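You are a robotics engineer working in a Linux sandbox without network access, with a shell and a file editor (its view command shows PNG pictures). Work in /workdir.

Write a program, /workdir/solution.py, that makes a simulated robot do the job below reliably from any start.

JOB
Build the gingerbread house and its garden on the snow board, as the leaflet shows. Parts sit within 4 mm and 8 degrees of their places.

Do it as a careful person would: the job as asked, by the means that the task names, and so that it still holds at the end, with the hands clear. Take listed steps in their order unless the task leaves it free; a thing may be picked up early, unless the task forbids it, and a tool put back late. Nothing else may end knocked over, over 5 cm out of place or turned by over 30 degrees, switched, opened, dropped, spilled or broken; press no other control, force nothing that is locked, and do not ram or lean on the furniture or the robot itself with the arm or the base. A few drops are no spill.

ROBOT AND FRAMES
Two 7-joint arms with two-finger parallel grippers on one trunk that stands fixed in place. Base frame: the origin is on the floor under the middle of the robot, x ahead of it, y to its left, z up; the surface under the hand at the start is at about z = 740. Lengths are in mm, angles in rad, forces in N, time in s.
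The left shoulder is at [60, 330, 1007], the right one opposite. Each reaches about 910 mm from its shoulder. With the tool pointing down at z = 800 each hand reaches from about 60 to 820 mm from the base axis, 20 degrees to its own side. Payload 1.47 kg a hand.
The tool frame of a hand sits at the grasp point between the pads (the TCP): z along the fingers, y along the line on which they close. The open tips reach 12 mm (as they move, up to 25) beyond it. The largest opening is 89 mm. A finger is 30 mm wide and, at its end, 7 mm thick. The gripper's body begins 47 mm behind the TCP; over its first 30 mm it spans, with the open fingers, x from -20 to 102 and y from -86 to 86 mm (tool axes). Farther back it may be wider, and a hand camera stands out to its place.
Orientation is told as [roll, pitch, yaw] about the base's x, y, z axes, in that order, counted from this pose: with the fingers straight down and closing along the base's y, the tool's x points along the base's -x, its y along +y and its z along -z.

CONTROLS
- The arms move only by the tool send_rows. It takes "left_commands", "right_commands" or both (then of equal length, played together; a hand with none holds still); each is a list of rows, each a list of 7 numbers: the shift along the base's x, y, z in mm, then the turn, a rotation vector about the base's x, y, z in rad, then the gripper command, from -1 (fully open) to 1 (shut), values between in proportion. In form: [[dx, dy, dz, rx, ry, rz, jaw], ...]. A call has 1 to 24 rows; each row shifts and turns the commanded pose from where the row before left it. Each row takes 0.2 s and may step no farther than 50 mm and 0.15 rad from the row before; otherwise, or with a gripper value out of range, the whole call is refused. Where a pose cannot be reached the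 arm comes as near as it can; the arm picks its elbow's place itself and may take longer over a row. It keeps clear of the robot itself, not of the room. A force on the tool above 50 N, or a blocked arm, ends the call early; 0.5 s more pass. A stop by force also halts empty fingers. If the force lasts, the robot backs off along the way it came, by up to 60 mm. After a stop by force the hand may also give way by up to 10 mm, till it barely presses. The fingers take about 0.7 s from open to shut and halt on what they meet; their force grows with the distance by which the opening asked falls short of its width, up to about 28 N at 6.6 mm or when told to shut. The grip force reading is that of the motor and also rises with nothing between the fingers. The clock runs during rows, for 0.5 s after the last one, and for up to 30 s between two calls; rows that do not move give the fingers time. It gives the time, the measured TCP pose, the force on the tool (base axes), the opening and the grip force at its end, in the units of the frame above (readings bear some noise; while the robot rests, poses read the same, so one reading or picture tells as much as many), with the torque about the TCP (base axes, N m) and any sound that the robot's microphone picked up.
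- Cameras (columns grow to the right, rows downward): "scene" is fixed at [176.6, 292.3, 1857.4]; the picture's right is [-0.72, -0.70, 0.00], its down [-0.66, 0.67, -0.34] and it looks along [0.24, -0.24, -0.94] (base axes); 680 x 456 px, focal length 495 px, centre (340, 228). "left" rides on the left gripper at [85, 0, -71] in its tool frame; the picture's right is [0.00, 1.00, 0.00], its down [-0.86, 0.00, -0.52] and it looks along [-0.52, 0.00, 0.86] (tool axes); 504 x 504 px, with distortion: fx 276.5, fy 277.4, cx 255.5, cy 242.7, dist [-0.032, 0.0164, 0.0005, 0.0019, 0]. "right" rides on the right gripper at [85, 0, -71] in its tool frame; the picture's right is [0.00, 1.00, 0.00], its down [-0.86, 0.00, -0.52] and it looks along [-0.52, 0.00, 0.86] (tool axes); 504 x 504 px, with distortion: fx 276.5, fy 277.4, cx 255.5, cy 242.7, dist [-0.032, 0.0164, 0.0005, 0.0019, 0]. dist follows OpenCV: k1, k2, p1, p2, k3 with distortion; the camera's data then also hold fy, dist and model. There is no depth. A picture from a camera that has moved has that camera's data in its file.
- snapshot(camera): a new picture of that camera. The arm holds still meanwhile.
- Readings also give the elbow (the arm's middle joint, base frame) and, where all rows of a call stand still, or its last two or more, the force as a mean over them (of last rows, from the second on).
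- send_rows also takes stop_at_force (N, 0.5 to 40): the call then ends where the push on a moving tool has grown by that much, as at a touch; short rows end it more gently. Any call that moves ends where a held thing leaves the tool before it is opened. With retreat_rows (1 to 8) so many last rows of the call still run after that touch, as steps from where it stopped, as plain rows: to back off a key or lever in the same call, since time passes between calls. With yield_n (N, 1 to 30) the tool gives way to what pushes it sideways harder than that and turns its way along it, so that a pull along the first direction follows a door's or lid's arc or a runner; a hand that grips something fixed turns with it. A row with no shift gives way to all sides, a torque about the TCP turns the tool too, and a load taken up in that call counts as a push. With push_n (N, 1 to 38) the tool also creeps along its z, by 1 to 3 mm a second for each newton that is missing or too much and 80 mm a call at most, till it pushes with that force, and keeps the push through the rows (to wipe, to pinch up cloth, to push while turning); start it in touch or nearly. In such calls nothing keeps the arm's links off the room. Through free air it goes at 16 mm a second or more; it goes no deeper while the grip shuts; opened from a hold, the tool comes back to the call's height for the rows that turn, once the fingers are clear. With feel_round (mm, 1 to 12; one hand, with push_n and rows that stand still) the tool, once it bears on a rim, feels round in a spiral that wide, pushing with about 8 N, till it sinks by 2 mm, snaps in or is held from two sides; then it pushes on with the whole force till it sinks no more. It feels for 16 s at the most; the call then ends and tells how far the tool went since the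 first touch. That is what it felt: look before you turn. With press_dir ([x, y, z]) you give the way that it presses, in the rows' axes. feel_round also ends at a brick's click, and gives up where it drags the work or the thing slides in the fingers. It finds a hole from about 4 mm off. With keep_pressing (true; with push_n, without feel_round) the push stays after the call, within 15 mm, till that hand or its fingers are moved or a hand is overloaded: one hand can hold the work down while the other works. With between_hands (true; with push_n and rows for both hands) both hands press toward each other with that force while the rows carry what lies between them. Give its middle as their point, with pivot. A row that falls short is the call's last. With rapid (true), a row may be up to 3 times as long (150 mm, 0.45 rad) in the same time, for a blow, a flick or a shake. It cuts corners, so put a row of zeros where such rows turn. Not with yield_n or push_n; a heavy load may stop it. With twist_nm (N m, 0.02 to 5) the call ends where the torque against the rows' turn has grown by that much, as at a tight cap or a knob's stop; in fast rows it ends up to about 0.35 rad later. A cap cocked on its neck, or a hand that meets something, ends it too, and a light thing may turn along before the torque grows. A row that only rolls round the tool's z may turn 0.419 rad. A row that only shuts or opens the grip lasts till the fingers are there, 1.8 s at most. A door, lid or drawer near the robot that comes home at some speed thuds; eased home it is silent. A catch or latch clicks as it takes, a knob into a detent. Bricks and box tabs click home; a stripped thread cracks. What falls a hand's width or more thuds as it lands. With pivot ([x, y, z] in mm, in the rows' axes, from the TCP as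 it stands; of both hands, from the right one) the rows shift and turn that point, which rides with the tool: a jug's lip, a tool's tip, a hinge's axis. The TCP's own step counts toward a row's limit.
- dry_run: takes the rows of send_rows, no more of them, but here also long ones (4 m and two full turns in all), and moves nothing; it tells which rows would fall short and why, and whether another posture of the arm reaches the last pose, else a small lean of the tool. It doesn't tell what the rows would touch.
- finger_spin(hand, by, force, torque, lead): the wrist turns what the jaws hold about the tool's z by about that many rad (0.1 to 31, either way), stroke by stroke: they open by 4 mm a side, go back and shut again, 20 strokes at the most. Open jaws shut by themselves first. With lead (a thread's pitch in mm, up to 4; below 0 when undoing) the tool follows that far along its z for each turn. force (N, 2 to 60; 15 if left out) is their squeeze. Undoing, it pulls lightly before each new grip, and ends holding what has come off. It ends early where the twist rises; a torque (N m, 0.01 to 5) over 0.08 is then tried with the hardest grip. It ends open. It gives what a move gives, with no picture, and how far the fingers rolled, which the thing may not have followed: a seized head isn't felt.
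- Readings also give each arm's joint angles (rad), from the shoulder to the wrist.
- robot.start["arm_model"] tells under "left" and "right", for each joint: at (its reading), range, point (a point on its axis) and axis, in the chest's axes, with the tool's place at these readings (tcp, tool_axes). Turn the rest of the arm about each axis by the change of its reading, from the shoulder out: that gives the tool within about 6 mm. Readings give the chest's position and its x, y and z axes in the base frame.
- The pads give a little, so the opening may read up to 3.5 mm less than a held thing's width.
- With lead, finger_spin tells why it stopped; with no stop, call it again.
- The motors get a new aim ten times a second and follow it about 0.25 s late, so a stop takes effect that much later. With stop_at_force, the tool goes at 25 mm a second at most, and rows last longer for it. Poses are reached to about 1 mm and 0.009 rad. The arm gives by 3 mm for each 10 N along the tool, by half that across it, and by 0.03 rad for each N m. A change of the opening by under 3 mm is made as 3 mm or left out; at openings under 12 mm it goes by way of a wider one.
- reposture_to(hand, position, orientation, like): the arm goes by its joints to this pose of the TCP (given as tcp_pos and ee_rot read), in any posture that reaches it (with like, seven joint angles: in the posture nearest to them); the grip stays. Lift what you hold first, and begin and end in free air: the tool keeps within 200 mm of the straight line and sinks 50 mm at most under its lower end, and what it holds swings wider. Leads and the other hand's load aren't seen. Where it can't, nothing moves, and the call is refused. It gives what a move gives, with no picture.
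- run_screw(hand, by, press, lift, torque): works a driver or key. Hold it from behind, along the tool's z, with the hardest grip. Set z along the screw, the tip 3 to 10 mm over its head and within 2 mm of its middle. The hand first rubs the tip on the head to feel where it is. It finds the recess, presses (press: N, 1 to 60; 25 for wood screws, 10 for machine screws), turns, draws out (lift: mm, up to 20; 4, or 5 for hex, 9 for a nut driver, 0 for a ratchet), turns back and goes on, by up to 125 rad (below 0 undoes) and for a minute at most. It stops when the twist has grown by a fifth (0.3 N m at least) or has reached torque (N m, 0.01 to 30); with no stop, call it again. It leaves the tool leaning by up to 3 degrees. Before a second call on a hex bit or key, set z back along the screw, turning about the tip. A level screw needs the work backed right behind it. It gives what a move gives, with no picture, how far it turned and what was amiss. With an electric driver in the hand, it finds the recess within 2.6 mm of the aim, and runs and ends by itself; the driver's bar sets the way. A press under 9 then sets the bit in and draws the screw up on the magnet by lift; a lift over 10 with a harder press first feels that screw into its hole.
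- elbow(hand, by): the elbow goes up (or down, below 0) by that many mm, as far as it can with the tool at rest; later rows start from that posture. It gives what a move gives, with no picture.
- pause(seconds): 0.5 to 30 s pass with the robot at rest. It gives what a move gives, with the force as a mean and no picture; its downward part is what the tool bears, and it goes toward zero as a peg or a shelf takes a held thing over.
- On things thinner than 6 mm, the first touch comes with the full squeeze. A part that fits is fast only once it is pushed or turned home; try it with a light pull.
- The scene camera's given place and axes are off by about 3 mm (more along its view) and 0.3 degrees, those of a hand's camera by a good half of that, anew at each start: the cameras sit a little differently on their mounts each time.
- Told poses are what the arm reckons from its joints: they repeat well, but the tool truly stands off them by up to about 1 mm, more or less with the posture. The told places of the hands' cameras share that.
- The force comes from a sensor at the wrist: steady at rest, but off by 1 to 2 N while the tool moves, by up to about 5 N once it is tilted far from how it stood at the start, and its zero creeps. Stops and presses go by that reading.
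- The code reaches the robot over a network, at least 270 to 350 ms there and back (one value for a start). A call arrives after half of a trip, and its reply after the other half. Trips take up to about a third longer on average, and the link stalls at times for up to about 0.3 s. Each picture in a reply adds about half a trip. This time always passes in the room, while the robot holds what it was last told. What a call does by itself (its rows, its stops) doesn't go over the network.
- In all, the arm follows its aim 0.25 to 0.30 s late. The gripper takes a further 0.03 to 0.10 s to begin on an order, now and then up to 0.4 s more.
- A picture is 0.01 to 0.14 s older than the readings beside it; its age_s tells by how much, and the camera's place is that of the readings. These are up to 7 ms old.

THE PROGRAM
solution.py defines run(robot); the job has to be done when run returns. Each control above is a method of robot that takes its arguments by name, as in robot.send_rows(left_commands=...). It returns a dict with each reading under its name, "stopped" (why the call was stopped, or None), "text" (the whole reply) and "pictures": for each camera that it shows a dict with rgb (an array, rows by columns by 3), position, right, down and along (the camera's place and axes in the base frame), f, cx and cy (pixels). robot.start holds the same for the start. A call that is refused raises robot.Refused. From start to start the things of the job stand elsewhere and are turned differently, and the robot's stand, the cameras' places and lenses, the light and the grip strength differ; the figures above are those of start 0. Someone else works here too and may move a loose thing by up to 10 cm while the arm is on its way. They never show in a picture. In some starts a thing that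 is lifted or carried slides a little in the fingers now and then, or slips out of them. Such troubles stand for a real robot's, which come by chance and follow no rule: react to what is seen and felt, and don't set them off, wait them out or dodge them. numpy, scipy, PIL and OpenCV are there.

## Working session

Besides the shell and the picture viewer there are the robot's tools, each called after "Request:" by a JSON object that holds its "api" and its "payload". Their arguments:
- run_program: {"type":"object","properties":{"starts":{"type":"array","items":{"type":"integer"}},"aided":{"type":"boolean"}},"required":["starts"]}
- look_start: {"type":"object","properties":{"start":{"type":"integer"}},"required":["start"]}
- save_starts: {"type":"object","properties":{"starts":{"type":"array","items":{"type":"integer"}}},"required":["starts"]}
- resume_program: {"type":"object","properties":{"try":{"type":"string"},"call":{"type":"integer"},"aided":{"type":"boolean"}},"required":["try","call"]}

Start 0 reads:
t: 0.0
left_tcp_pos: [465.8, 231.3, 1004.8]
left_ee_rot: [0.0, 0.0, 0.001]
left_contact_force: [0.0, 0.0, 0.0]
left_wrist_torque: [0.0, 0.0, 0.0]
left_gripper_width: 88.7
left_gripper_force: 0.0
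left_joint angles: [0.661, -0.211, -0.389, 2.138, -0.086, 1.201, -2.829]
left_elbow: [61.0, 354.1, 1304.2]
right_tcp_pos: [379.1, -98.2, 1065.7]
right_ee_rot: [0.0, 0.0, 0.002]
right_contact_force: [0.0, 0.0, 0.0]
right_wrist_torque: [0.0, 0.0, 0.0]
right_gripper_width: 88.7
right_gripper_force: 0.1
right_joint angles: [0.836, -0.293, -0.178, 2.053, -0.052, 1.377, -2.466]
right_elbow: [43.9, -361.9, 1302.0]
chest position: [-0.2, -0.0, 1007.0]
chest axes: [[1.0, 0.0004, 0.0], [-0.0004, 1.0, 0.0], [0.0, 0.0, 1.0]]
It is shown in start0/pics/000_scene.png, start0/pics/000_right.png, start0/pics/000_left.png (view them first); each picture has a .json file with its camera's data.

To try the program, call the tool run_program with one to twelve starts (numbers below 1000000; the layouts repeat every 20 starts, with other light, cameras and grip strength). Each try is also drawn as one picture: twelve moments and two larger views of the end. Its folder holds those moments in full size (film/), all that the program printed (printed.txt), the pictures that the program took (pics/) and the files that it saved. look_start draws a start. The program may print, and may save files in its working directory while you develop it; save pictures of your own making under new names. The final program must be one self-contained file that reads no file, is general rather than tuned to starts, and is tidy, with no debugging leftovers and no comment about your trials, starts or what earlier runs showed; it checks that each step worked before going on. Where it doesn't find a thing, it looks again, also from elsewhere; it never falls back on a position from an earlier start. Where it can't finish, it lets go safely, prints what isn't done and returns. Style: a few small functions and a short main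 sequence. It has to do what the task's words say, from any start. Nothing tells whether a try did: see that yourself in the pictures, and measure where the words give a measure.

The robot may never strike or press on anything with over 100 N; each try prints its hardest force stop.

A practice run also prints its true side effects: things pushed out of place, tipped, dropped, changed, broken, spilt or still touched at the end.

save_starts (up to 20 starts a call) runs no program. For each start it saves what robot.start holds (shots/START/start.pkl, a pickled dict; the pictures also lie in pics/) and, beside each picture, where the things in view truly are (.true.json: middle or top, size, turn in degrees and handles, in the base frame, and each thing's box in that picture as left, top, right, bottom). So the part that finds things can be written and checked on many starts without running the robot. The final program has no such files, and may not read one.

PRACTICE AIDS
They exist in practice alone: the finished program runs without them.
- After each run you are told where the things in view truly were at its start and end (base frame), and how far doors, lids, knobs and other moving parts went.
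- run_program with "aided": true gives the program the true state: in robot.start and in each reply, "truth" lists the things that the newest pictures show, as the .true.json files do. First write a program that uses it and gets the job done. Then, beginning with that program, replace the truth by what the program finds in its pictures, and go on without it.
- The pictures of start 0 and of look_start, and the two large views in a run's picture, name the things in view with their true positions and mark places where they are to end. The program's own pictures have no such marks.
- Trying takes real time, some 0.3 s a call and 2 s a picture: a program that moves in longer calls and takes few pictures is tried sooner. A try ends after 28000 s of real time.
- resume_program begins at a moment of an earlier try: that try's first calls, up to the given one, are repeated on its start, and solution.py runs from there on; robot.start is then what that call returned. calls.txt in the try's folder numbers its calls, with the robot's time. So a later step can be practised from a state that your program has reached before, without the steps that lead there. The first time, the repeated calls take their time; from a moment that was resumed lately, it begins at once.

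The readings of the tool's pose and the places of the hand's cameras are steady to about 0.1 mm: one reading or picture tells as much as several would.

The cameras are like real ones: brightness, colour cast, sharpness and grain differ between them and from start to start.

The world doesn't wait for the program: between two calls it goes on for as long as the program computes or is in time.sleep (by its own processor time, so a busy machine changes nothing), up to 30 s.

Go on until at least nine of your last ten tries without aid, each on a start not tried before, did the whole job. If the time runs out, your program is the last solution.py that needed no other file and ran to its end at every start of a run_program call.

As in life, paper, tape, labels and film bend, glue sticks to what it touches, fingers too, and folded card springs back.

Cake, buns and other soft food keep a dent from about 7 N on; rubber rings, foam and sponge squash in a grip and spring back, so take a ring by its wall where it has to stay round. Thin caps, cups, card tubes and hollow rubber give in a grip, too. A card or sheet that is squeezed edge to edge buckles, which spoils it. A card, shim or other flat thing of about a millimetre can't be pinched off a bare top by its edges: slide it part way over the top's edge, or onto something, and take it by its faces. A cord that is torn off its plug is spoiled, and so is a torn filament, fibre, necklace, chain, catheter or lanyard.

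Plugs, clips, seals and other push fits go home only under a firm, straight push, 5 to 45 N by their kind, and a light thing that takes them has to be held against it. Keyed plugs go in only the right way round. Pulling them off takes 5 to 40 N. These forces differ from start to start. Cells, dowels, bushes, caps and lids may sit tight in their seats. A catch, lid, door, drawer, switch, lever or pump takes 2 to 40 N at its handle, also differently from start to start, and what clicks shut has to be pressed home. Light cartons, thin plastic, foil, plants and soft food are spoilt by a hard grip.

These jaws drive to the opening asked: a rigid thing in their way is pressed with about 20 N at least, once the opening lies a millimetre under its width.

```bash
cd /workdir; ls -laR . | head -50; for f in start0/pics/*.json; do echo $f; cat $f; echo; done; nproc; free -g; python3 -c "import sys,numpy,scipy,cv2,PIL; print(sys.version,numpy.__version__,scipy.__version__,cv2.__version__,PIL.__version__)"
```

```text
.:
total 16
drwxr-xr-x  4 agent agent 4096 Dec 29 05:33 .
drwxr-xr-x 22 root  root  4096 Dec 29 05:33 ..
drwxr-xr-x  2 agent agent 4096 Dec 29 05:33 pics
drwxr-xr-x  3 agent agent 4096 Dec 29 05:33 start0

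./pics:
total 8
drwxr-xr-x 2 agent agent 4096 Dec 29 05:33 .
drwxr-xr-x 4 agent agent 4096 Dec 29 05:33 ..

./start0:
total 12
drwxr-xr-x 3 agent agent 4096 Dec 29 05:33 .
drwxr-xr-x 4 agent agent 4096 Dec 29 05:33 ..
drwxr-xr-x 2 agent agent 4096 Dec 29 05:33 pics

./start0/pics:
total 1104
drwxr-xr-x 2 agent agent   4096 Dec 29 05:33 .
drwxr-xr-x 3 agent agent   4096 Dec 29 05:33 ..
-rw-r--r-- 1 agent agent    272 Jan  1  1970 000_left.json
-rw-r--r-- 1 agent agent 333094 Jan  1  1970 000_left.png
-rw-r--r-- 1 agent agent    270 Jan  1  1970 000_right.json
-rw-r--r-- 1 agent agent 366636 Jan  1  1970 000_right.png
-rw-r--r-- 1 agent agent    195 Jan  1  1970 000_scene.json
-rw-r--r-- 1 agent agent 403528 Jan  1  1970 000_scene.png
start0/pics/000_left.json
{"position": [381.9, 230.3, 1075.8], "right": [-0.0003, 1.0, -0.0004], "down": [0.8562, 0.0004, 0.5167], "along": [0.5167, -0.0002, -0.8562], "f": 276.5, "cx": 255.5, "cy": 242.7, "fy": 277.4, "dist": [-0.032, 0.0164, 0.0005, 0.0019, 0], "model": "radial", "age_s": 0.051}
start0/pics/000_right.json
{"position": [294.5, -98.1, 1136.2], "right": [-0.0003, 1.0, -0.0007], "down": [0.8561, 0.0006, 0.517], "along": [0.517, -0.0004, -0.8561], "f": 276.5, "cx": 255.5, "cy": 242.7, "fy": 277.4, "dist": [-0.032, 0.0164, 0.0005, 0.0019, 0], "model": "radial", "age_s": 0.045}
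start0/pics/000_scene.json
{"position": [176.6, 292.3, 1857.4], "right": [-0.7164, -0.6977, 0.0], "down": [-0.6562, 0.6738, -0.3397], "along": [0.237, -0.2434, -0.9405], "f": 494.7, "cx": 340.0, "cy": 228.0, "age_s": 0.09}
2
               total        used        free      shared  buff/cache   available
Mem:               3           0           3           0           0           3
Swap:              0           0           0
3.13.15 (main, Aug  5 2026, 12:25:43) [GCC 15.3.0] 2.3.5 1.16.1 4.12.0 12.3.0
```

View /workdir/start0/pics/000_scene.png

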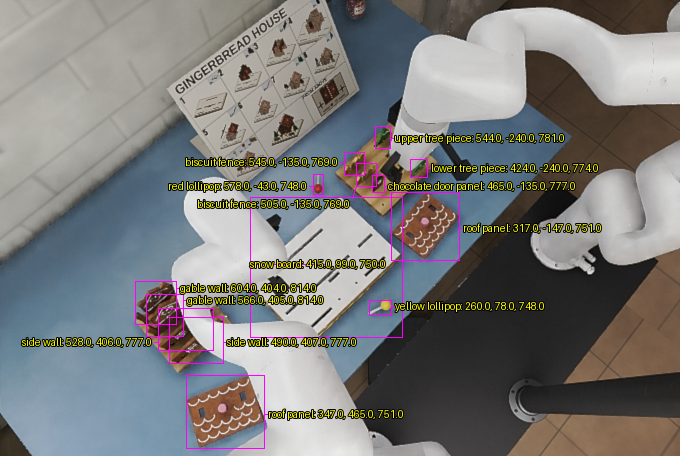

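View /workdir/start0/pics/000_right.png

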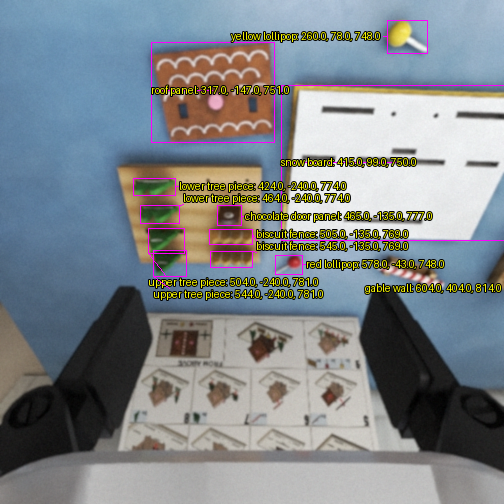

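View /workdir/start0/pics/000_left.png

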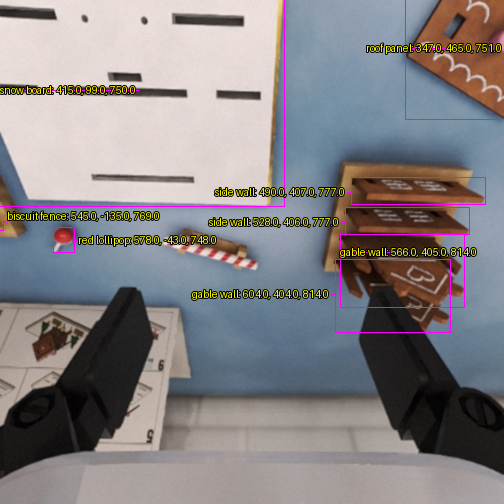

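Request:
{"api": "save_starts", "payload": {"starts": [0,1,2,3,4,5,6,7,8,9,10,11,12,13,14,15,16,17,18,19]}}

```text
shots/0: start.pkl, pics/000_scene.true.json, pics/000_right.true.json, pics/000_left.true.json
shots/1: start.pkl, pics/000_scene.true.json, pics/000_right.true.json, pics/000_left.true.json
shots/2: start.pkl, pics/000_scene.true.json, pics/000_right.true.json, pics/000_left.true.json
shots/3: start.pkl, pics/000_scene.true.json, pics/000_right.true.json, pics/000_left.true.json
shots/4: start.pkl, pics/000_scene.true.json, pics/000_right.true.json, pics/000_left.true.json
shots/5: start.pkl, pics/000_scene.true.json, pics/000_right.true.json, pics/000_left.true.json
shots/6: start.pkl, pics/000_scene.true.json, pics/000_right.true.json, pics/000_left.true.json
shots/7: start.pkl, pics/000_scene.true.json, pics/000_right.true.json, pics/000_left.true.json
shots/8: start.pkl, pics/000_scene.true.json, pics/000_right.true.json, pics/000_left.true.json
shots/9: start.pkl, pics/000_scene.true.json, pics/000_right.true.json, pics/000_left.true.json
shots/10: start.pkl, pics/000_scene.true.json, pics/000_right.true.json, pics/000_left.true.json
shots/11: start.pkl, pics/000_scene.true.json, pics/000_right.true.json, pics/000_left.true.json
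shots/12: start.pkl, pics/000_scene.true.json, pics/000_right.true.json, pics/000_left.true.json
shots/13: start.pkl, pics/000_scene.true.json, pics/000_right.true.json, pics/000_left.true.json
shots/14: start.pkl, pics/000_scene.true.json, pics/000_right.true.json, pics/000_left.true.json
shots/15: start.pkl, pics/000_scene.true.json, pics/000_right.true.json, pics/000_left.true.json
shots/16: start.pkl, pics/000_scene.true.json, pics/000_right.true.json, pics/000_left.true.json
shots/17: start.pkl, pics/000_scene.true.json, pics/000_right.true.json, pics/000_left.true.json
shots/18: start.pkl, pics/000_scene.true.json, pics/000_right.true.json, pics/000_left.true.json
shots/19: start.pkl, pics/000_scene.true.json, pics/000_right.true.json, pics/000_left.true.json
```

Request:
{"api": "look_start", "payload": {"start": 1}}

```text
t: 0.0
left_tcp_pos: [516.7, 6.9, 1006.8]
left_ee_rot: [0.002, -0.002, 0.0]
left_contact_force: [0.0, 0.0, 0.0]
left_wrist_torque: [0.0, 0.0, 0.0]
left_gripper_width: 88.8
left_gripper_force: 0.0
left_joint angles: [0.232, 0.314, 0.459, 1.56, -0.145, 1.3, -2.429]
left_elbow: [186.1, 275.9, 1270.9]
right_tcp_pos: [446.0, -460.6, 1041.5]
right_ee_rot: [0.0, 0.0, 0.0]
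right_contact_force: [0.0, 0.0, 0.0]
right_wrist_torque: [0.0, 0.0, 0.0]
right_gripper_width: 88.8
right_gripper_force: 0.0
right_joint angles: [-1.424, -0.44, 0.911, 2.066, 0.351, 1.368, 2.506]
right_elbow: [86.9, -229.0, 1285.9]
chest position: [0.1, 0.3, 1007.1]
chest axes: [[1.0, 0.0004, 0.0], [-0.0004, 1.0, 0.0], [0.0, 0.0, 1.0]]
pictures: runs/002_start1/pics/000_scene.png, runs/002_start1/pics/000_right.png, runs/002_start1/pics/000_left.png
```

```bash
cd /workdir; ls -R shots/0; for f in shots/0/pics/*.true.json; do echo $f; cat $f; echo; done; python3 -c "
import pickle
s=pickle.load(open('shots/0/start.pkl','rb'))
for k,v in s.items():
    if k!='pictures': print(k,':',v)
for k,v in s['pictures'].items(): print(k,{a:b for a,b in v.items() if a!='rgb'})
"
```

```text
shots/0:
pics
start.pkl

shots/0/pics:
000_left.json
000_left.png
000_left.true.json
000_right.json
000_right.png
000_right.true.json
000_scene.json
000_scene.png
000_scene.true.json
shots/0/pics/000_left.true.json
{"time_s": 0.0, "things": [{"name": "snow board", "centre": [415.0, 99.0, 750.0], "size": [306.0, 210.0, 20.0], "yaw": -92.0, "tilt": 0, "foot_top_z": [740.0, 760.0], "box": [-7, -21, 284, 206]}, {"name": "gable wall", "centre": [566.0, 405.0, 814.0], "size": [120.0, 7.0, 135.0], "yaw": -92.0, "tilt": 0, "foot_top_z": [747.0, 882.0], "box": [340, 234, 464, 307]}, {"name": "gable wall", "centre": [604.0, 404.0, 814.0], "size": [120.0, 7.0, 135.0], "yaw": -92.0, "tilt": 0, "foot_top_z": [747.0, 882.0], "box": [335, 259, 450, 332]}, {"name": "chocolate door panel", "centre": [465.0, -135.0, 777.0], "size": [32.0, 7.0, 60.0], "yaw": -90.0, "tilt": 0, "foot_top_z": [747.0, 807.0]}, {"name": "lower tree piece", "centre": [424.0, -240.0, 774.0], "size": [58.0, 7.0, 55.0], "yaw": -90.0, "tilt":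 0, "foot_top_z": [747.0, 802.0]}, {"name": "lower tree piece", "centre": [464.0, -240.0, 774.0], "size": [58.0, 7.0, 55.0], "yaw": -90.0, "tilt": 0, "foot_top_z": [747.0, 802.0]}, {"name": "biscuit fence", "centre": [505.0, -135.0, 769.0], "size": [64.0, 7.0, 44.0], "yaw": -90.0, "tilt": 0, "foot_top_z": [747.0, 791.0]}, {"name": "biscuit fence", "centre": [545.0, -135.0, 769.0], "size": [64.0, 7.0, 44.0], "yaw": -90.0, "tilt": 0, "foot_top_z": [747.0, 791.0], "box": [-4, 221, 3, 230]}, {"name": "side wall", "centre": [490.0, 407.0, 777.0], "size": [124.0, 7.0, 60.0], "yaw": -92.0, "tilt": 0, "foot_top_z": [747.0, 807.0], "box": [351, 177, 485, 204]}, {"name": "roof panel", "centre": [347.0, 465.0, 751.0], "size": [140.0, 100.0, 23.0], "yaw": -115.0, "tilt": 0, "foot_top_z": [740.0, 763.0], "box": [405, -23, 522, 119]}, {"name": "upper tree piece", "centre": [504.0, -240.0, 781.0], "size": [58.0, 7.0, 68.0], "yaw": -90.0, "tilt": 0, "foot_top_z": [747.0, 815.0]}, {"name": "side wall", "centre": [528.0, 406.0, 777.0], "size": [124.0, 7.0, 60.0], "yaw": -92.0, "tilt": 0, "foot_top_z": [747.0, 807.0], "box": [345, 207, 469, 234]}, {"name": "roof panel", "centre": [317.0, -147.0, 751.0], "size": [140.0, 100.0, 23.0], "yaw": -86.0, "tilt": 0, "foot_top_z": [740.0, 763.0]}, {"name": "upper tree piece", "centre": [544.0, -240.0, 781.0], "size": [58.0, 7.0, 68.0], "yaw": -90.0, "tilt": 0, "foot_top_z": [747.0, 815.0]}, {"name": "red lollipop", "centre": [578.0, -43.0, 748.0], "size": [23.0, 23.0, 55.0], "yaw": -138.0, "tilt": 78, "foot_top_z": [729.0, 767.0], "box": [53, 227, 74, 252]}, {"name": "yellow lollipop", "centre": [260.0, 78.0, 748.0], "size": [23.0, 23.0, 55.0], "yaw": -23.0, "tilt": 78, "foot_top_z": [729.0, 767.0]}]}
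shots/0/pics/000_right.true.json
{"time_s": 0.0, "things": [{"name": "snow board", "centre": [415.0, 99.0, 750.0], "size": [306.0, 210.0, 20.0], "yaw": -92.0, "tilt": 0, "foot_top_z": [740.0, 760.0], "box": [281, 85, 518, 240]}, {"name": "gable wall", "centre": [566.0, 405.0, 814.0], "size": [120.0, 7.0, 135.0], "yaw": -92.0, "tilt": 0, "foot_top_z": [747.0, 882.0]}, {"name": "gable wall", "centre": [604.0, 404.0, 814.0], "size": [120.0, 7.0, 135.0], "yaw": -92.0, "tilt": 0, "foot_top_z": [747.0, 882.0], "box": [505, 279, 518, 292]}, {"name": "chocolate door panel", "centre": [465.0, -135.0, 777.0], "size": [32.0, 7.0, 60.0], "yaw": -90.0, "tilt": 0, "foot_top_z": [747.0, 807.0], "box": [217, 205, 241, 225]}, {"name": "lower tree piece", "centre": [424.0, -240.0, 774.0], "size": [58.0, 7.0, 55.0], "yaw": -90.0, "tilt": 0, "foot_top_z": [747.0, 802.0], "box": [133, 178, 175, 195]}, {"name": "lower tree piece", "centre": [464.0, -240.0, 774.0], "size": [58.0, 7.0, 55.0], "yaw": -90.0, "tilt": 0, "foot_top_z": [747.0, 802.0], "box": [140, 205, 179, 223]}, {"name": "biscuit fence", "centre": [505.0, -135.0, 769.0], "size": [64.0, 7.0, 44.0], "yaw": -90.0, "tilt": 0, "foot_top_z": [747.0, 791.0], "box": [209, 229, 252, 244]}, {"name": "biscuit fence", "centre": [545.0, -135.0, 769.0], "size": [64.0, 7.0, 44.0], "yaw": -90.0, "tilt": 0, "foot_top_z": [747.0, 791.0], "box": [210, 251, 252, 267]}, {"name": "side wall", "centre": [490.0, 407.0, 777.0], "size": [124.0, 7.0, 60.0], "yaw": -92.0, "tilt": 0, "foot_top_z": [747.0, 807.0]}, {"name": "roof panel", "centre": [347.0, 465.0, 751.0], "size": [140.0, 100.0, 23.0], "yaw": -115.0, "tilt": 0, "foot_top_z": [740.0, 763.0]}, {"name": "upper tree piece", "centre": [504.0, -240.0, 781.0], "size": [58.0, 7.0, 68.0], "yaw": -90.0, "tilt":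 0, "foot_top_z": [747.0, 815.0], "box": [148, 228, 184, 253]}, {"name": "side wall", "centre": [528.0, 406.0, 777.0], "size": [124.0, 7.0, 60.0], "yaw": -92.0, "tilt": 0, "foot_top_z": [747.0, 807.0]}, {"name": "roof panel", "centre": [317.0, -147.0, 751.0], "size": [140.0, 100.0, 23.0], "yaw": -86.0, "tilt": 0, "foot_top_z": [740.0, 763.0], "box": [151, 42, 274, 142]}, {"name": "upper tree piece", "centre": [544.0, -240.0, 781.0], "size": [58.0, 7.0, 68.0], "yaw": -90.0, "tilt": 0, "foot_top_z": [747.0, 815.0], "box": [153, 250, 186, 276]}, {"name": "red lollipop", "centre": [578.0, -43.0, 748.0], "size": [23.0, 23.0, 55.0], "yaw": -138.0, "tilt": 78, "foot_top_z": [729.0, 767.0], "box": [275, 255, 302, 274]}, {"name": "yellow lollipop", "centre": [260.0, 78.0, 748.0], "size": [23.0, 23.0, 55.0], "yaw": -23.0, "tilt": 78, "foot_top_z": [729.0, 767.0], "box": [387, 20, 427, 53]}]}
shots/0/pics/000_scene.true.json
{"time_s": 0.0, "things": [{"name": "snow board", "centre": [415.0, 99.0, 750.0], "size": [306.0, 210.0, 20.0], "yaw": -92.0, "tilt": 0, "foot_top_z": [740.0, 760.0], "box": [250, 197, 402, 337]}, {"name": "gable wall", "centre": [566.0, 405.0, 814.0], "size": [120.0, 7.0, 135.0], "yaw": -92.0, "tilt": 0, "foot_top_z": [747.0, 882.0], "box": [146, 294, 183, 336]}, {"name": "gable wall", "centre": [604.0, 404.0, 814.0], "size": [120.0, 7.0, 135.0], "yaw": -92.0, "tilt": 0, "foot_top_z": [747.0, 882.0], "box": [135, 281, 176, 324]}, {"name": "chocolate door panel", "centre": [465.0, -135.0, 777.0], "size": [32.0, 7.0, 60.0], "yaw": -90.0, "tilt": 0, "foot_top_z": [747.0, 807.0], "box": [372, 175, 384, 192]}, {"name": "lower tree piece", "centre": [424.0, -240.0, 774.0], "size": [58.0, 7.0, 55.0], "yaw": -90.0, "tilt": 0, "foot_top_z": [747.0, 802.0], "box": [410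, 159, 427, 177]}, {"name": "lower tree piece", "centre": [464.0, -240.0, 774.0], "size": [58.0, 7.0, 55.0], "yaw": -90.0, "tilt": 0, "foot_top_z": [747.0, 802.0]}, {"name": "biscuit fence", "centre": [505.0, -135.0, 769.0], "size": [64.0, 7.0, 44.0], "yaw": -90.0, "tilt": 0, "foot_top_z": [747.0, 791.0], "box": [356, 163, 376, 186]}, {"name": "biscuit fence", "centre": [545.0, -135.0, 769.0], "size": [64.0, 7.0, 44.0], "yaw": -90.0, "tilt": 0, "foot_top_z": [747.0, 791.0], "box": [344, 152, 364, 175]}, {"name": "side wall", "centre": [490.0, 407.0, 777.0], "size": [124.0, 7.0, 60.0], "yaw": -92.0, "tilt": 0, "foot_top_z": [747.0, 807.0], "box": [169, 317, 223, 363]}, {"name": "roof panel", "centre": [347.0, 465.0, 751.0], "size": [140.0, 100.0, 23.0], "yaw": -115.0, "tilt": 0, "foot_top_z": [740.0, 763.0], "box": [186, 375, 264, 448]}, {"name": "upper tree piece", "centre": [504.0, -240.0, 781.0], "size": [58.0, 7.0, 68.0], "yaw": -90.0, "tilt": 0, "foot_top_z": [747.0, 815.0]}, {"name": "side wall", "centre": [528.0, 406.0, 777.0], "size": [124.0, 7.0, 60.0], "yaw": -92.0, "tilt": 0, "foot_top_z": [747.0, 807.0], "box": [158, 308, 213, 350]}, {"name": "roof panel", "centre": [317.0, -147.0, 751.0], "size": [140.0, 100.0, 23.0], "yaw": -86.0, "tilt": 0, "foot_top_z": [740.0, 763.0], "box": [391, 192, 459, 260]}, {"name": "upper tree piece", "centre": [544.0, -240.0, 781.0], "size": [58.0, 7.0, 68.0], "yaw": -90.0, "tilt": 0, "foot_top_z": [747.0, 815.0], "box": [375, 126, 390, 148]}, {"name": "red lollipop", "centre": [578.0, -43.0, 748.0], "size": [23.0, 23.0, 55.0], "yaw": -138.0, "tilt": 78, "foot_top_z": [729.0, 767.0], "box": [313, 174, 323, 194]}, {"name": "yellow lollipop", "centre": [260.0, 78.0, 748.0], "size": [23.0, 23.0, 55.0], "yaw": -23.0, "tilt": 78, "foot_top_z":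 [729.0, 767.0], "box": [369, 300, 391, 315]}]}
stopped : None
text : t: 0.0
left_tcp_pos: [465.8, 231.3, 1004.8]
left_ee_rot: [0.0, 0.0, 0.001]
left_contact_force: [0.0, 0.0, 0.0]
left_wrist_torque: [0.0, 0.0, 0.0]
left_gripper_width: 88.7
left_gripper_force: 0.0
left_joint angles: [0.661, -0.211, -0.389, 2.138, -0.086, 1.201, -2.829]
left_elbow: [61.0, 354.1, 1304.2]
right_tcp_pos: [379.1, -98.2, 1065.7]
right_ee_rot: [0.0, 0.0, 0.002]
right_contact_force: [0.0, 0.0, 0.0]
right_wrist_torque: [0.0, 0.0, 0.0]
right_gripper_width: 88.7
right_gripper_force: 0.1
right_joint angles: [0.836, -0.293, -0.178, 2.053, -0.052, 1.377, -2.466]
right_elbow: [43.9, -361.9, 1302.0]
chest position: [-0.2, -0.0, 1007.0]
chest axes: [[1.0, 0.0004, 0.0], [-0.0004, 1.0, 0.0], [0.0, 0.0, 1.0]]
t : 0.0
left_tcp_pos : [465.8, 231.3, 1004.8]
left_ee_rot : [0.0, 0.0, 0.001]
left_contact_force : [0.0, 0.0, 0.0]
left_wrist_torque : [0.0, 0.0, 0.0]
left_gripper_width : 88.7
left_gripper_force : 0.0
left_joint angles : [0.661, -0.211, -0.389, 2.138, -0.086, 1.201, -2.829]
left_elbow : [61.0, 354.1, 1304.2]
right_tcp_pos : [379.1, -98.2, 1065.7]
right_ee_rot : [0.0, 0.0, 0.002]
right_contact_force : [0.0, 0.0, 0.0]
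right_wrist_torque : [0.0, 0.0, 0.0]
right_gripper_width : 88.7
right_gripper_force : 0.1
right_joint angles : [0.836, -0.293, -0.178, 2.053, -0.052, 1.377, -2.466]
right_elbow : [43.9, -361.9, 1302.0]
chest position : [-0.2, -0.0, 1007.0]
chest axes : [[1.0, 0.0004, 0.0], [-0.0004, 1.0, 0.0], [0.0, 0.0, 1.0]]
arm_model : {'left': {'at': [0.66165, -0.21118, -0.38921, 2.13873, -0.08552, 1.20009, -2.82953], 'range': [[-3.05433, 3.05433], [-2.02458, 2.05949], [-3.05433, 3.05433], [-0.05236, 3.15905], [-3.05433, 3.05433], [-1.65806, 3.10669], [-3.05433, 3.05433]], 'point': [[60.0, 330.0, 0.0], [60.0, 330.0, 0.0], [11.6, 367.7, 286.5], [61.3, 354.3, 296.7], [393.8, 254.2, 244.5], [393.8, 254.2, 244.5], [466.1, 230.9, 147.5]], 'axis': [[0.0, 0.0, -1.0], [0.6145, 0.7889, 0.0], [0.1653, -0.1288, -0.9778], [0.2758, 0.9579, -0.0795], [-0.8872, 0.2855, 0.3624], [0.3064, 0.9519, 0.0002], [0.0001, -0.0002, 1.0]], 'slides': [False, False, False, False, False, False, False], 'tcp': [466.1, 231.0, -2.3], 'tool_axes': [[-1.0, -0.0007, 0.0001], [-0.0007, 1.0, 0.0002], [-0.0001, 0.0002, -1.0]]}, 'right': {'at': [0.83636, -0.29234, -0.17802, 2.05268, -0.05219, 1.37741, -2.46632], 'range': [[-3.05433, 3.05433], [-2.02458, 2.05949], [-3.05433, 3.05433], [-0.05236, 3.15905], [-3.05433, 3.05433], [-1.65806, 3.10669], [-3.05433, 3.05433]], 'point': [[60.0, -330.0, 0.0], [60.0, -330.0, 0.0], [3.4, -392.7, 280.6], [43.5, -362.2, 295.5], [319.8, -145.8, 305.5], [319.8, -145.8, 305.5], [379.1, -98.3, 208.5]], 'axis': [[0.0, 0.0, 1.0], [-0.7422, 0.6702, 0.0], [-0.1932, -0.2139, 0.9576], [-0.6168, 0.7854, 0.051], [0.7657, 0.6138, -0.1924], [-0.6255, 0.7802, -0.0002], [-0.0001, -0.0003, -1.0]], 'slides': [False, False, False, False, False, False, False], 'tcp': [379.1, -98.3, 58.7], 'tool_axes': [[-1.0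, -0.0006, 0.0001], [-0.0006, 1.0, -0.0003], [-0.0001, -0.0003, -1.0]]}}
scene {'position': array([ 176.6,  292.3, 1857.4]), 'right': array([-0.7164, -0.6977,  0.    ]), 'down': array([-0.6562,  0.6738, -0.3397]), 'along': array([ 0.237 , -0.2434, -0.9405]), 'f': 494.7, 'cx': 340.0, 'cy': 228.0, 'age_s': 0.09}
right {'position': array([ 294.5,  -98.1, 1136.2]), 'right': array([-3.e-04,  1.e+00, -7.e-04]), 'down': array([8.561e-01, 6.000e-04, 5.170e-01]), 'along': array([ 5.170e-01, -4.000e-04, -8.561e-01]), 'f': 276.5, 'cx': 255.5, 'cy': 242.7, 'fy': 277.4, 'dist': array([-0.032 ,  0.0164,  0.0005,  0.0019,  0.    ]), 'model': 'radial', 'age_s': 0.045}
left {'position': array([ 381.9,  230.3, 1075.8]), 'right': array([-3.e-04,  1.e+00, -4.e-04]), 'down': array([8.562e-01, 4.000e-04, 5.167e-01]), 'along': array([ 5.167e-01, -2.000e-04, -8.562e-01]), 'f': 276.5, 'cx': 255.5, 'cy': 242.7, 'fy': 277.4, 'dist': array([-0.032 ,  0.0164,  0.0005,  0.0019,  0.    ]), 'model': 'radial', 'age_s': 0.051}
```

View /workdir/runs/002_start1/pics/000_scene.png

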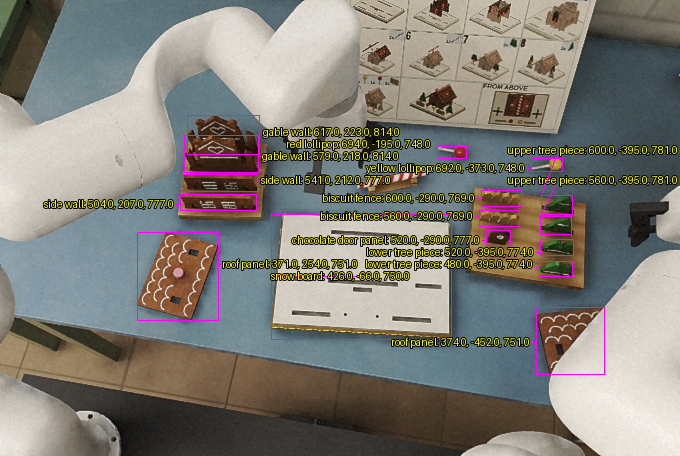

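```bash
cd /workdir; mkdir -p tmp; cat > survey.py <<'E'
import json,pickle,numpy as np,cv2
for s in range(20):
    th={}
    for c in ['scene','left','right']:
        for t in json.load(open(f'shots/{s}/pics/000_{c}.true.json'))['things']:
            th[(t['name'],tuple(t['centre']))]=t
    st=pickle.load(open(f'shots/{s}/start.pkl','rb'))
    print('start',s,st['left_tcp_pos'],st['right_tcp_pos'],st['pictures']['scene']['position'],st['pictures']['scene']['f'],st['pictures']['left']['f'],st['pictures']['right']['f'],st['chest position'])
    by={}
    for (n,c),t in sorted(th.items()):
        by.setdefault(n,[]).append(f"({c[0]:.0f},{c[1]:.0f},{c[2]:.0f}|{t['yaw']:.0f})")
    print('   '+'; '.join(n.split()[0]+' '+''.join(v) for n,v in by.items()))
for k in range(0,20,6):
    ims=[pickle.load(open(f'shots/{s}/start.pkl','rb'))['pictures']['scene']['rgb'] for s in range(k,min(20,k+6))]
    while len(ims)<6: ims.append(ims[0]*0)
    m=np.vstack([np.hstack(ims[i:i+2]) for i in range(0,6,2)])
    cv2.imwrite(f'tmp/scenes{k}.png',m[:,:,::-1])
E
python3 survey.py
```

```text
start 0 [465.8, 231.3, 1004.8] [379.1, -98.2, 1065.7] [ 176.6  292.3 1857.4] 494.7 276.5 276.5 [-0.2, -0.0, 1007.0]
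   biscuit (505,-135,769|-90)(545,-135,769|-90); chocolate (465,-135,777|-90); gable (566,405,814|-92)(604,404,814|-92); lower (424,-240,774|-90)(464,-240,774|-90); red (578,-43,748|-138); roof (317,-147,751|-86)(347,465,751|-115); side (490,407,777|-92)(528,406,777|-92); snow (415,99,750|-92); upper (504,-240,781|-90)(544,-240,781|-90); yellow (260,78,748|-23)
start 1 [516.7, 6.9, 1006.8] [446.0, -460.6, 1041.5] [  96.   -79.3 1795.3] 626.4 276.5 276.5 [0.1, 0.3, 1007.1]
   biscuit (560,-290,769|-90)(600,-290,769|-90); chocolate (520,-290,777|-90); gable (579,218,814|-82)(617,223,814|-82); lower (480,-395,774|-90)(520,-395,774|-90); red (694,-195,748|-12); roof (371,254,751|174)(374,-452,751|106); side (504,207,777|-82)(541,212,777|-82); snow (426,-66,750|-84); upper (560,-395,781|-90)(600,-395,781|-90); yellow (692,-373,748|13)
start 2 [459.7, 203.4, 989.4] [412.5, -208.2, 1041.7] [ 203.9  250.4 1818.1] 461.7 276.5 276.5 [0.1, 0.2, 1007.1]
   biscuit (551,-206,769|-99)(591,-212,769|-99); chocolate (511,-200,777|-99); gable (503,313,814|-105)(540,302,814|-105); lower (456,-298,774|-99)(496,-304,774|-99); red (249,37,748|-88); roof (284,317,751|-83)(331,-214,751|-101); side (430,333,777|-105)(467,323,777|-105); snow (407,52,750|-92); upper (535,-310,781|-99)(575,-316,781|-99); yellow (595,-28,748|-70)
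start 3 [460.2, 47.4, 1000.1] [400.0, -232.7, 1083.4] [ 465.1 -763.4 1438.8] 536.8 276.5 276.5 [0.1, 0.0, 1007.0]
   biscuit (610,-240,769|-90)(650,-240,769|-90); chocolate (570,-240,777|-90); gable (659,292,814|-127)(690,269,814|-127); lower (530,-345,774|-90)(570,-345,774|-90); red (334,-165,748|-97); roof (434,263,751|-85)(437,-293,751|83); side (599,338,777|-127)(629,315,777|-127); snow (506,-10,750|-83); upper (610,-345,781|-90)(650,-345,781|-90); yellow (728,-259,748|-22)
start 4 [436.4, 154.6, 1037.0] [442.0, -136.5, 1026.1] [ 297.3  321.2 1821.7] 386.7 276.5 276.5 [0.2, -0.0, 1006.9]
   biscuit (609,-147,769|-90)(649,-148,769|-90); chocolate (569,-147,777|-90); gable (600,400,814|-107)(636,389,814|-107); lower (529,-252,774|-90)(569,-252,774|-90); red (299,137,748|3); roof (387,-257,751|-4)(389,431,751|-118); side (527,423,777|-107)(564,412,777|-107); snow (467,92,750|-84); upper (609,-252,781|-90)(649,-253,781|-90); yellow (312,-18,748|-9)
start 5 [427.6, 177.6, 1063.0] [422.9, -187.2, 1058.7] [ 290.7  328.5 1860.5] 400.9 276.5 276.5 [-0.0, 0.0, 1007.0]
   biscuit (559,-204,769|-66)(596,-187,769|-66); chocolate (523,-221,777|-66); gable (620,319,814|-76)(657,328,814|-76); lower (530,-333,774|-66)(566,-316,774|-66); red (337,-69,748|-14); roof (334,447,751|-80)(356,-323,751|-10); side (546,300,777|-76)(583,309,777|-76); snow (483,38,750|-90); upper (603,-300,781|-66)(639,-283,781|-66); yellow (323,197,748|-41)
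start 6 [462.6, -12.3, 1036.8] [428.8, -440.3, 1074.7] [ 277.9  198.6 1783.5] 495.1 276.5 276.5 [-0.0, 0.1, 1007.0]
   biscuit (604,-319,769|-80)(643,-312,769|-80); chocolate (565,-326,777|-80); gable (628,214,814|-85)(666,217,814|-85); lower (544,-437,774|-80)(583,-430,774|-80); red (399,-455,748|44); roof (406,-315,751|-89)(430,187,751|-166); side (552,208,777|-85)(590,211,777|-85); snow (510,-63,750|82); upper (623,-423,781|-80)(662,-415,781|-80); yellow (646,-491,755|-5)
start 7 [460.9, 39.1, 995.2] [447.1, -376.7, 1072.8] [ 133.8  -58.6 1884.5] 626.4 276.5 276.5 [-0.0, -0.1, 1007.0]
   biscuit (470,-228,769|-90)(510,-228,769|-90); chocolate (430,-228,777|-90); gable (562,299,814|-75)(599,308,814|-75); lower (389,-333,774|-90)(429,-333,774|-90); red (280,-129,748|-137); roof (299,-252,751|-93)(344,319,751|-150); side (489,279,777|-75)(526,289,777|-75); snow (431,6,750|-89); upper (469,-333,781|-90)(509,-333,781|-90); yellow (573,-463,748|105)
start 8 [365.3, 141.2, 1086.6] [424.6, -183.5, 1016.4] [ 343.4  308.8 1897.1] 460.1 276.5 276.5 [-0.0, 0.2, 1006.9]
   biscuit (600,-156,769|-82)(639,-150,769|-82); chocolate (560,-162,777|-82); gable (562,395,814|-111)(598,381,814|-111); lower (536,-271,774|-82)(575,-266,774|-82); red (357,-312,748|12); roof (347,479,751|120)(407,-177,751|-98); side (491,422,777|-111)(527,408,777|-111); snow (449,100,750|98); upper (615,-260,781|-82)(655,-254,781|-82); yellow (279,-153,748|9)
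start 9 [434.6, 159.6, 1025.9] [496.1, -292.8, 1027.7] [ 388.4  -33.4 1847. ] 466.0 276.5 276.5 [0.1, 0.1, 1007.0]
   biscuit (660,-240,769|-90)(700,-240,769|-90); chocolate (620,-240,777|-90); gable (710,296,814|-71)(745,308,814|-71); lower (580,-345,774|-90)(620,-345,774|-90); red (635,-452,748|67); roof (454,-305,751|142)(477,329,751|162); side (638,271,777|-71)(674,283,777|-71); snow (525,-2,750|-73); upper (660,-345,781|-90)(700,-345,781|-90); yellow (746,-105,748|134)
start 10 [452.2, 97.9, 996.4] [415.6, -203.7, 1035.0] [ 338.4 -322.9 1832.9] 488.1 276.5 276.5 [-0.1, 0.1, 1007.1]
   biscuit (600,-289,769|-104)(639,-298,769|-104); chocolate (561,-280,777|-104); gable (613,273,814|-84)(650,277,814|-84); lower (498,-372,774|-104)(537,-382,774|-104); red (287,-192,748|-63); roof (362,-346,751|-105)(420,392,751|7); side (537,265,777|-84)(575,269,777|-84); snow (453,2,750|-84); upper (576,-391,781|-104)(614,-401,781|-104); yellow (292,46,748|171)
start 11 [438.2, 148.1, 1003.9] [389.2, -249.7, 1081.9] [ 234.8  254.7 1753.3] 500.9 276.5 276.5 [-0.1, 0.1, 1007.1]
   biscuit (496,-204,769|-90)(536,-205,769|-90); chocolate (456,-204,777|-90); gable (615,310,814|-102)(653,302,814|-102); lower (416,-309,774|-90)(456,-309,774|-90); red (512,-89,748|-41); roof (322,-140,751|-89)(406,300,751|77); side (541,326,777|-102)(578,318,777|-102); snow (377,68,750|179); upper (496,-309,781|-90)(536,-310,781|-90); yellow (630,-232,748|-33)
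start 12 [448.8, 113.3, 1040.1] [534.5, -264.6, 1007.7] [ 114.6   23.4 1847.6] 626.4 276.5 276.5 [-0.0, 0.0, 1007.0]
   biscuit (512,-175,769|-84)(552,-170,769|-84); chocolate (472,-179,777|-84); gable (532,317,814|-96)(570,313,814|-96); lower (444,-288,774|-84)(483,-283,774|-84); red (403,-413,748|-68); roof (321,-304,751|92)(324,414,751|151); side (456,324,777|-96)(494,321,777|-96); snow (424,61,750|-93); upper (523,-279,781|-84)(563,-275,781|-84); yellow (344,-127,748|-92)
start 13 [441.5, 138.7, 1063.4] [438.4, -283.4, 989.5] [  77.9   82.1 1809.8] 429.5 276.5 276.5 [-0.2, -0.1, 1007.0]
   biscuit (552,-249,769|-89)(592,-248,769|-89); chocolate (512,-250,777|-89); gable (555,284,814|-75)(592,294,814|-75); lower (475,-356,774|-89)(515,-355,774|-89); red (299,-158,748|-179); roof (351,-330,751|-112)(353,300,751|-91); side (482,264,777|-75)(519,274,777|-75); snow (471,8,750|-88); upper (555,-354,781|-89)(595,-353,781|-89); yellow (325,-14,748|17)
start 14 [418.7, 197.2, 1080.1] [417.6, -199.3, 1075.3] [ 165.1  453.4 2068.1] 626.4 276.5 276.5 [-0.1, 0.0, 1006.9]
   biscuit (559,-153,769|-85)(599,-150,769|-85); chocolate (519,-156,777|-85); gable (648,376,814|-104)(685,367,814|-104); lower (488,-264,774|-85)(528,-261,774|-85); red (695,-185,748|85); roof (371,-215,751|-104)(432,348,751|-163); side (574,394,777|-104)(611,385,777|-104); snow (516,88,750|-87); upper (567,-258,781|-85)(607,-254,781|-85); yellow (670,-57,748|153)
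start 15 [423.4, 187.1, 1040.4] [560.0, -265.8, 991.9] [ 185.9  465.3 2134. ] 560.7 276.5 276.5 [0.2, 0.0, 1007.0]
   biscuit (612,-213,769|-92)(651,-214,769|-92); chocolate (572,-211,777|-92); gable (582,363,814|-73)(618,374,814|-73); lower (528,-315,774|-92)(568,-316,774|-92); red (309,3,748|83); roof (367,420,751|23)(370,-275,751|-17); side (509,341,777|-73)(546,352,777|-73); snow (479,57,750|-93); upper (608,-318,781|-92)(648,-319,781|-92); yellow (311,-72,748|-106)
start 16 [383.7, 78.9, 1085.0] [367.2, -281.6, 1089.8] [  30.7   97.9 2164.5] 626.4 276.5 276.5 [-0.0, 0.1, 1006.9]
   biscuit (534,-222,769|-81)(573,-216,769|-81); chocolate (494,-228,777|-81); gable (572,296,814|-78)(609,304,814|-78); lower (471,-338,774|-81)(510,-332,774|-81); red (399,-443,748|104); roof (347,357,751|-142)(357,-244,751|91); side (498,280,777|-78)(535,288,777|-78); snow (385,15,750|-94); upper (550,-326,781|-81)(589,-320,781|-81); yellow (256,-308,748|-109)
start 17 [459.4, 656.9, 1088.4] [334.7, -621.4, 1087.9] [ 219.1   83.2 2016.9] 598.8 276.5 276.5 [0.0, 0.0, 1007.0]
   biscuit (624,-174,769|-80)(664,-167,769|-80); chocolate (585,-181,777|-80); gable (708,306,814|-98)(746,301,814|-98); lower (564,-292,774|-80)(603,-285,774|-80); red (748,-271,748|173); roof (418,-262,751|-179)(497,419,751|58); side (633,317,777|-98)(671,312,777|-98); snow (464,63,750|95); upper (643,-278,781|-80)(682,-270,781|-80); yellow (346,-161,748|144)
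start 18 [482.6, 228.8, 996.8] [353.1, -603.1, 1027.7] [ 331.2 -401.1 1880.7] 557.2 276.5 276.5 [-0.1, 0.1, 1007.0]
   biscuit (660,-140,769|-90)(700,-140,769|-90); chocolate (620,-140,777|-90); gable (688,363,814|-92)(726,362,814|-92); lower (580,-245,774|-90)(620,-245,774|-90); red (749,-54,748|108); roof (469,-189,751|96)(475,407,751|-75); side (612,365,777|-92)(650,364,777|-92); snow (555,96,750|-99); upper (660,-245,781|-90)(700,-245,781|-90); yellow (769,-150,748|-162)
start 19 [457.8, 64.2, 995.2] [397.5, -237.7, 1064.1] [  53.7 -188.5 1802.6] 626.4 276.5 276.5 [-0.1, -0.2, 1007.1]
   biscuit (510,-190,769|-90)(550,-190,769|-90); chocolate (470,-190,777|-90); gable (535,359,814|-105)(572,350,814|-105); lower (430,-295,774|-90)(470,-295,774|-90); red (522,-414,748|-122); roof (305,309,751|-100)(322,-316,751|-3); side (462,379,777|-105)(498,369,777|-105); snow (396,40,750|-80); upper (510,-295,781|-90)(550,-295,781|-90); yellow (610,-180,748|-84)
```

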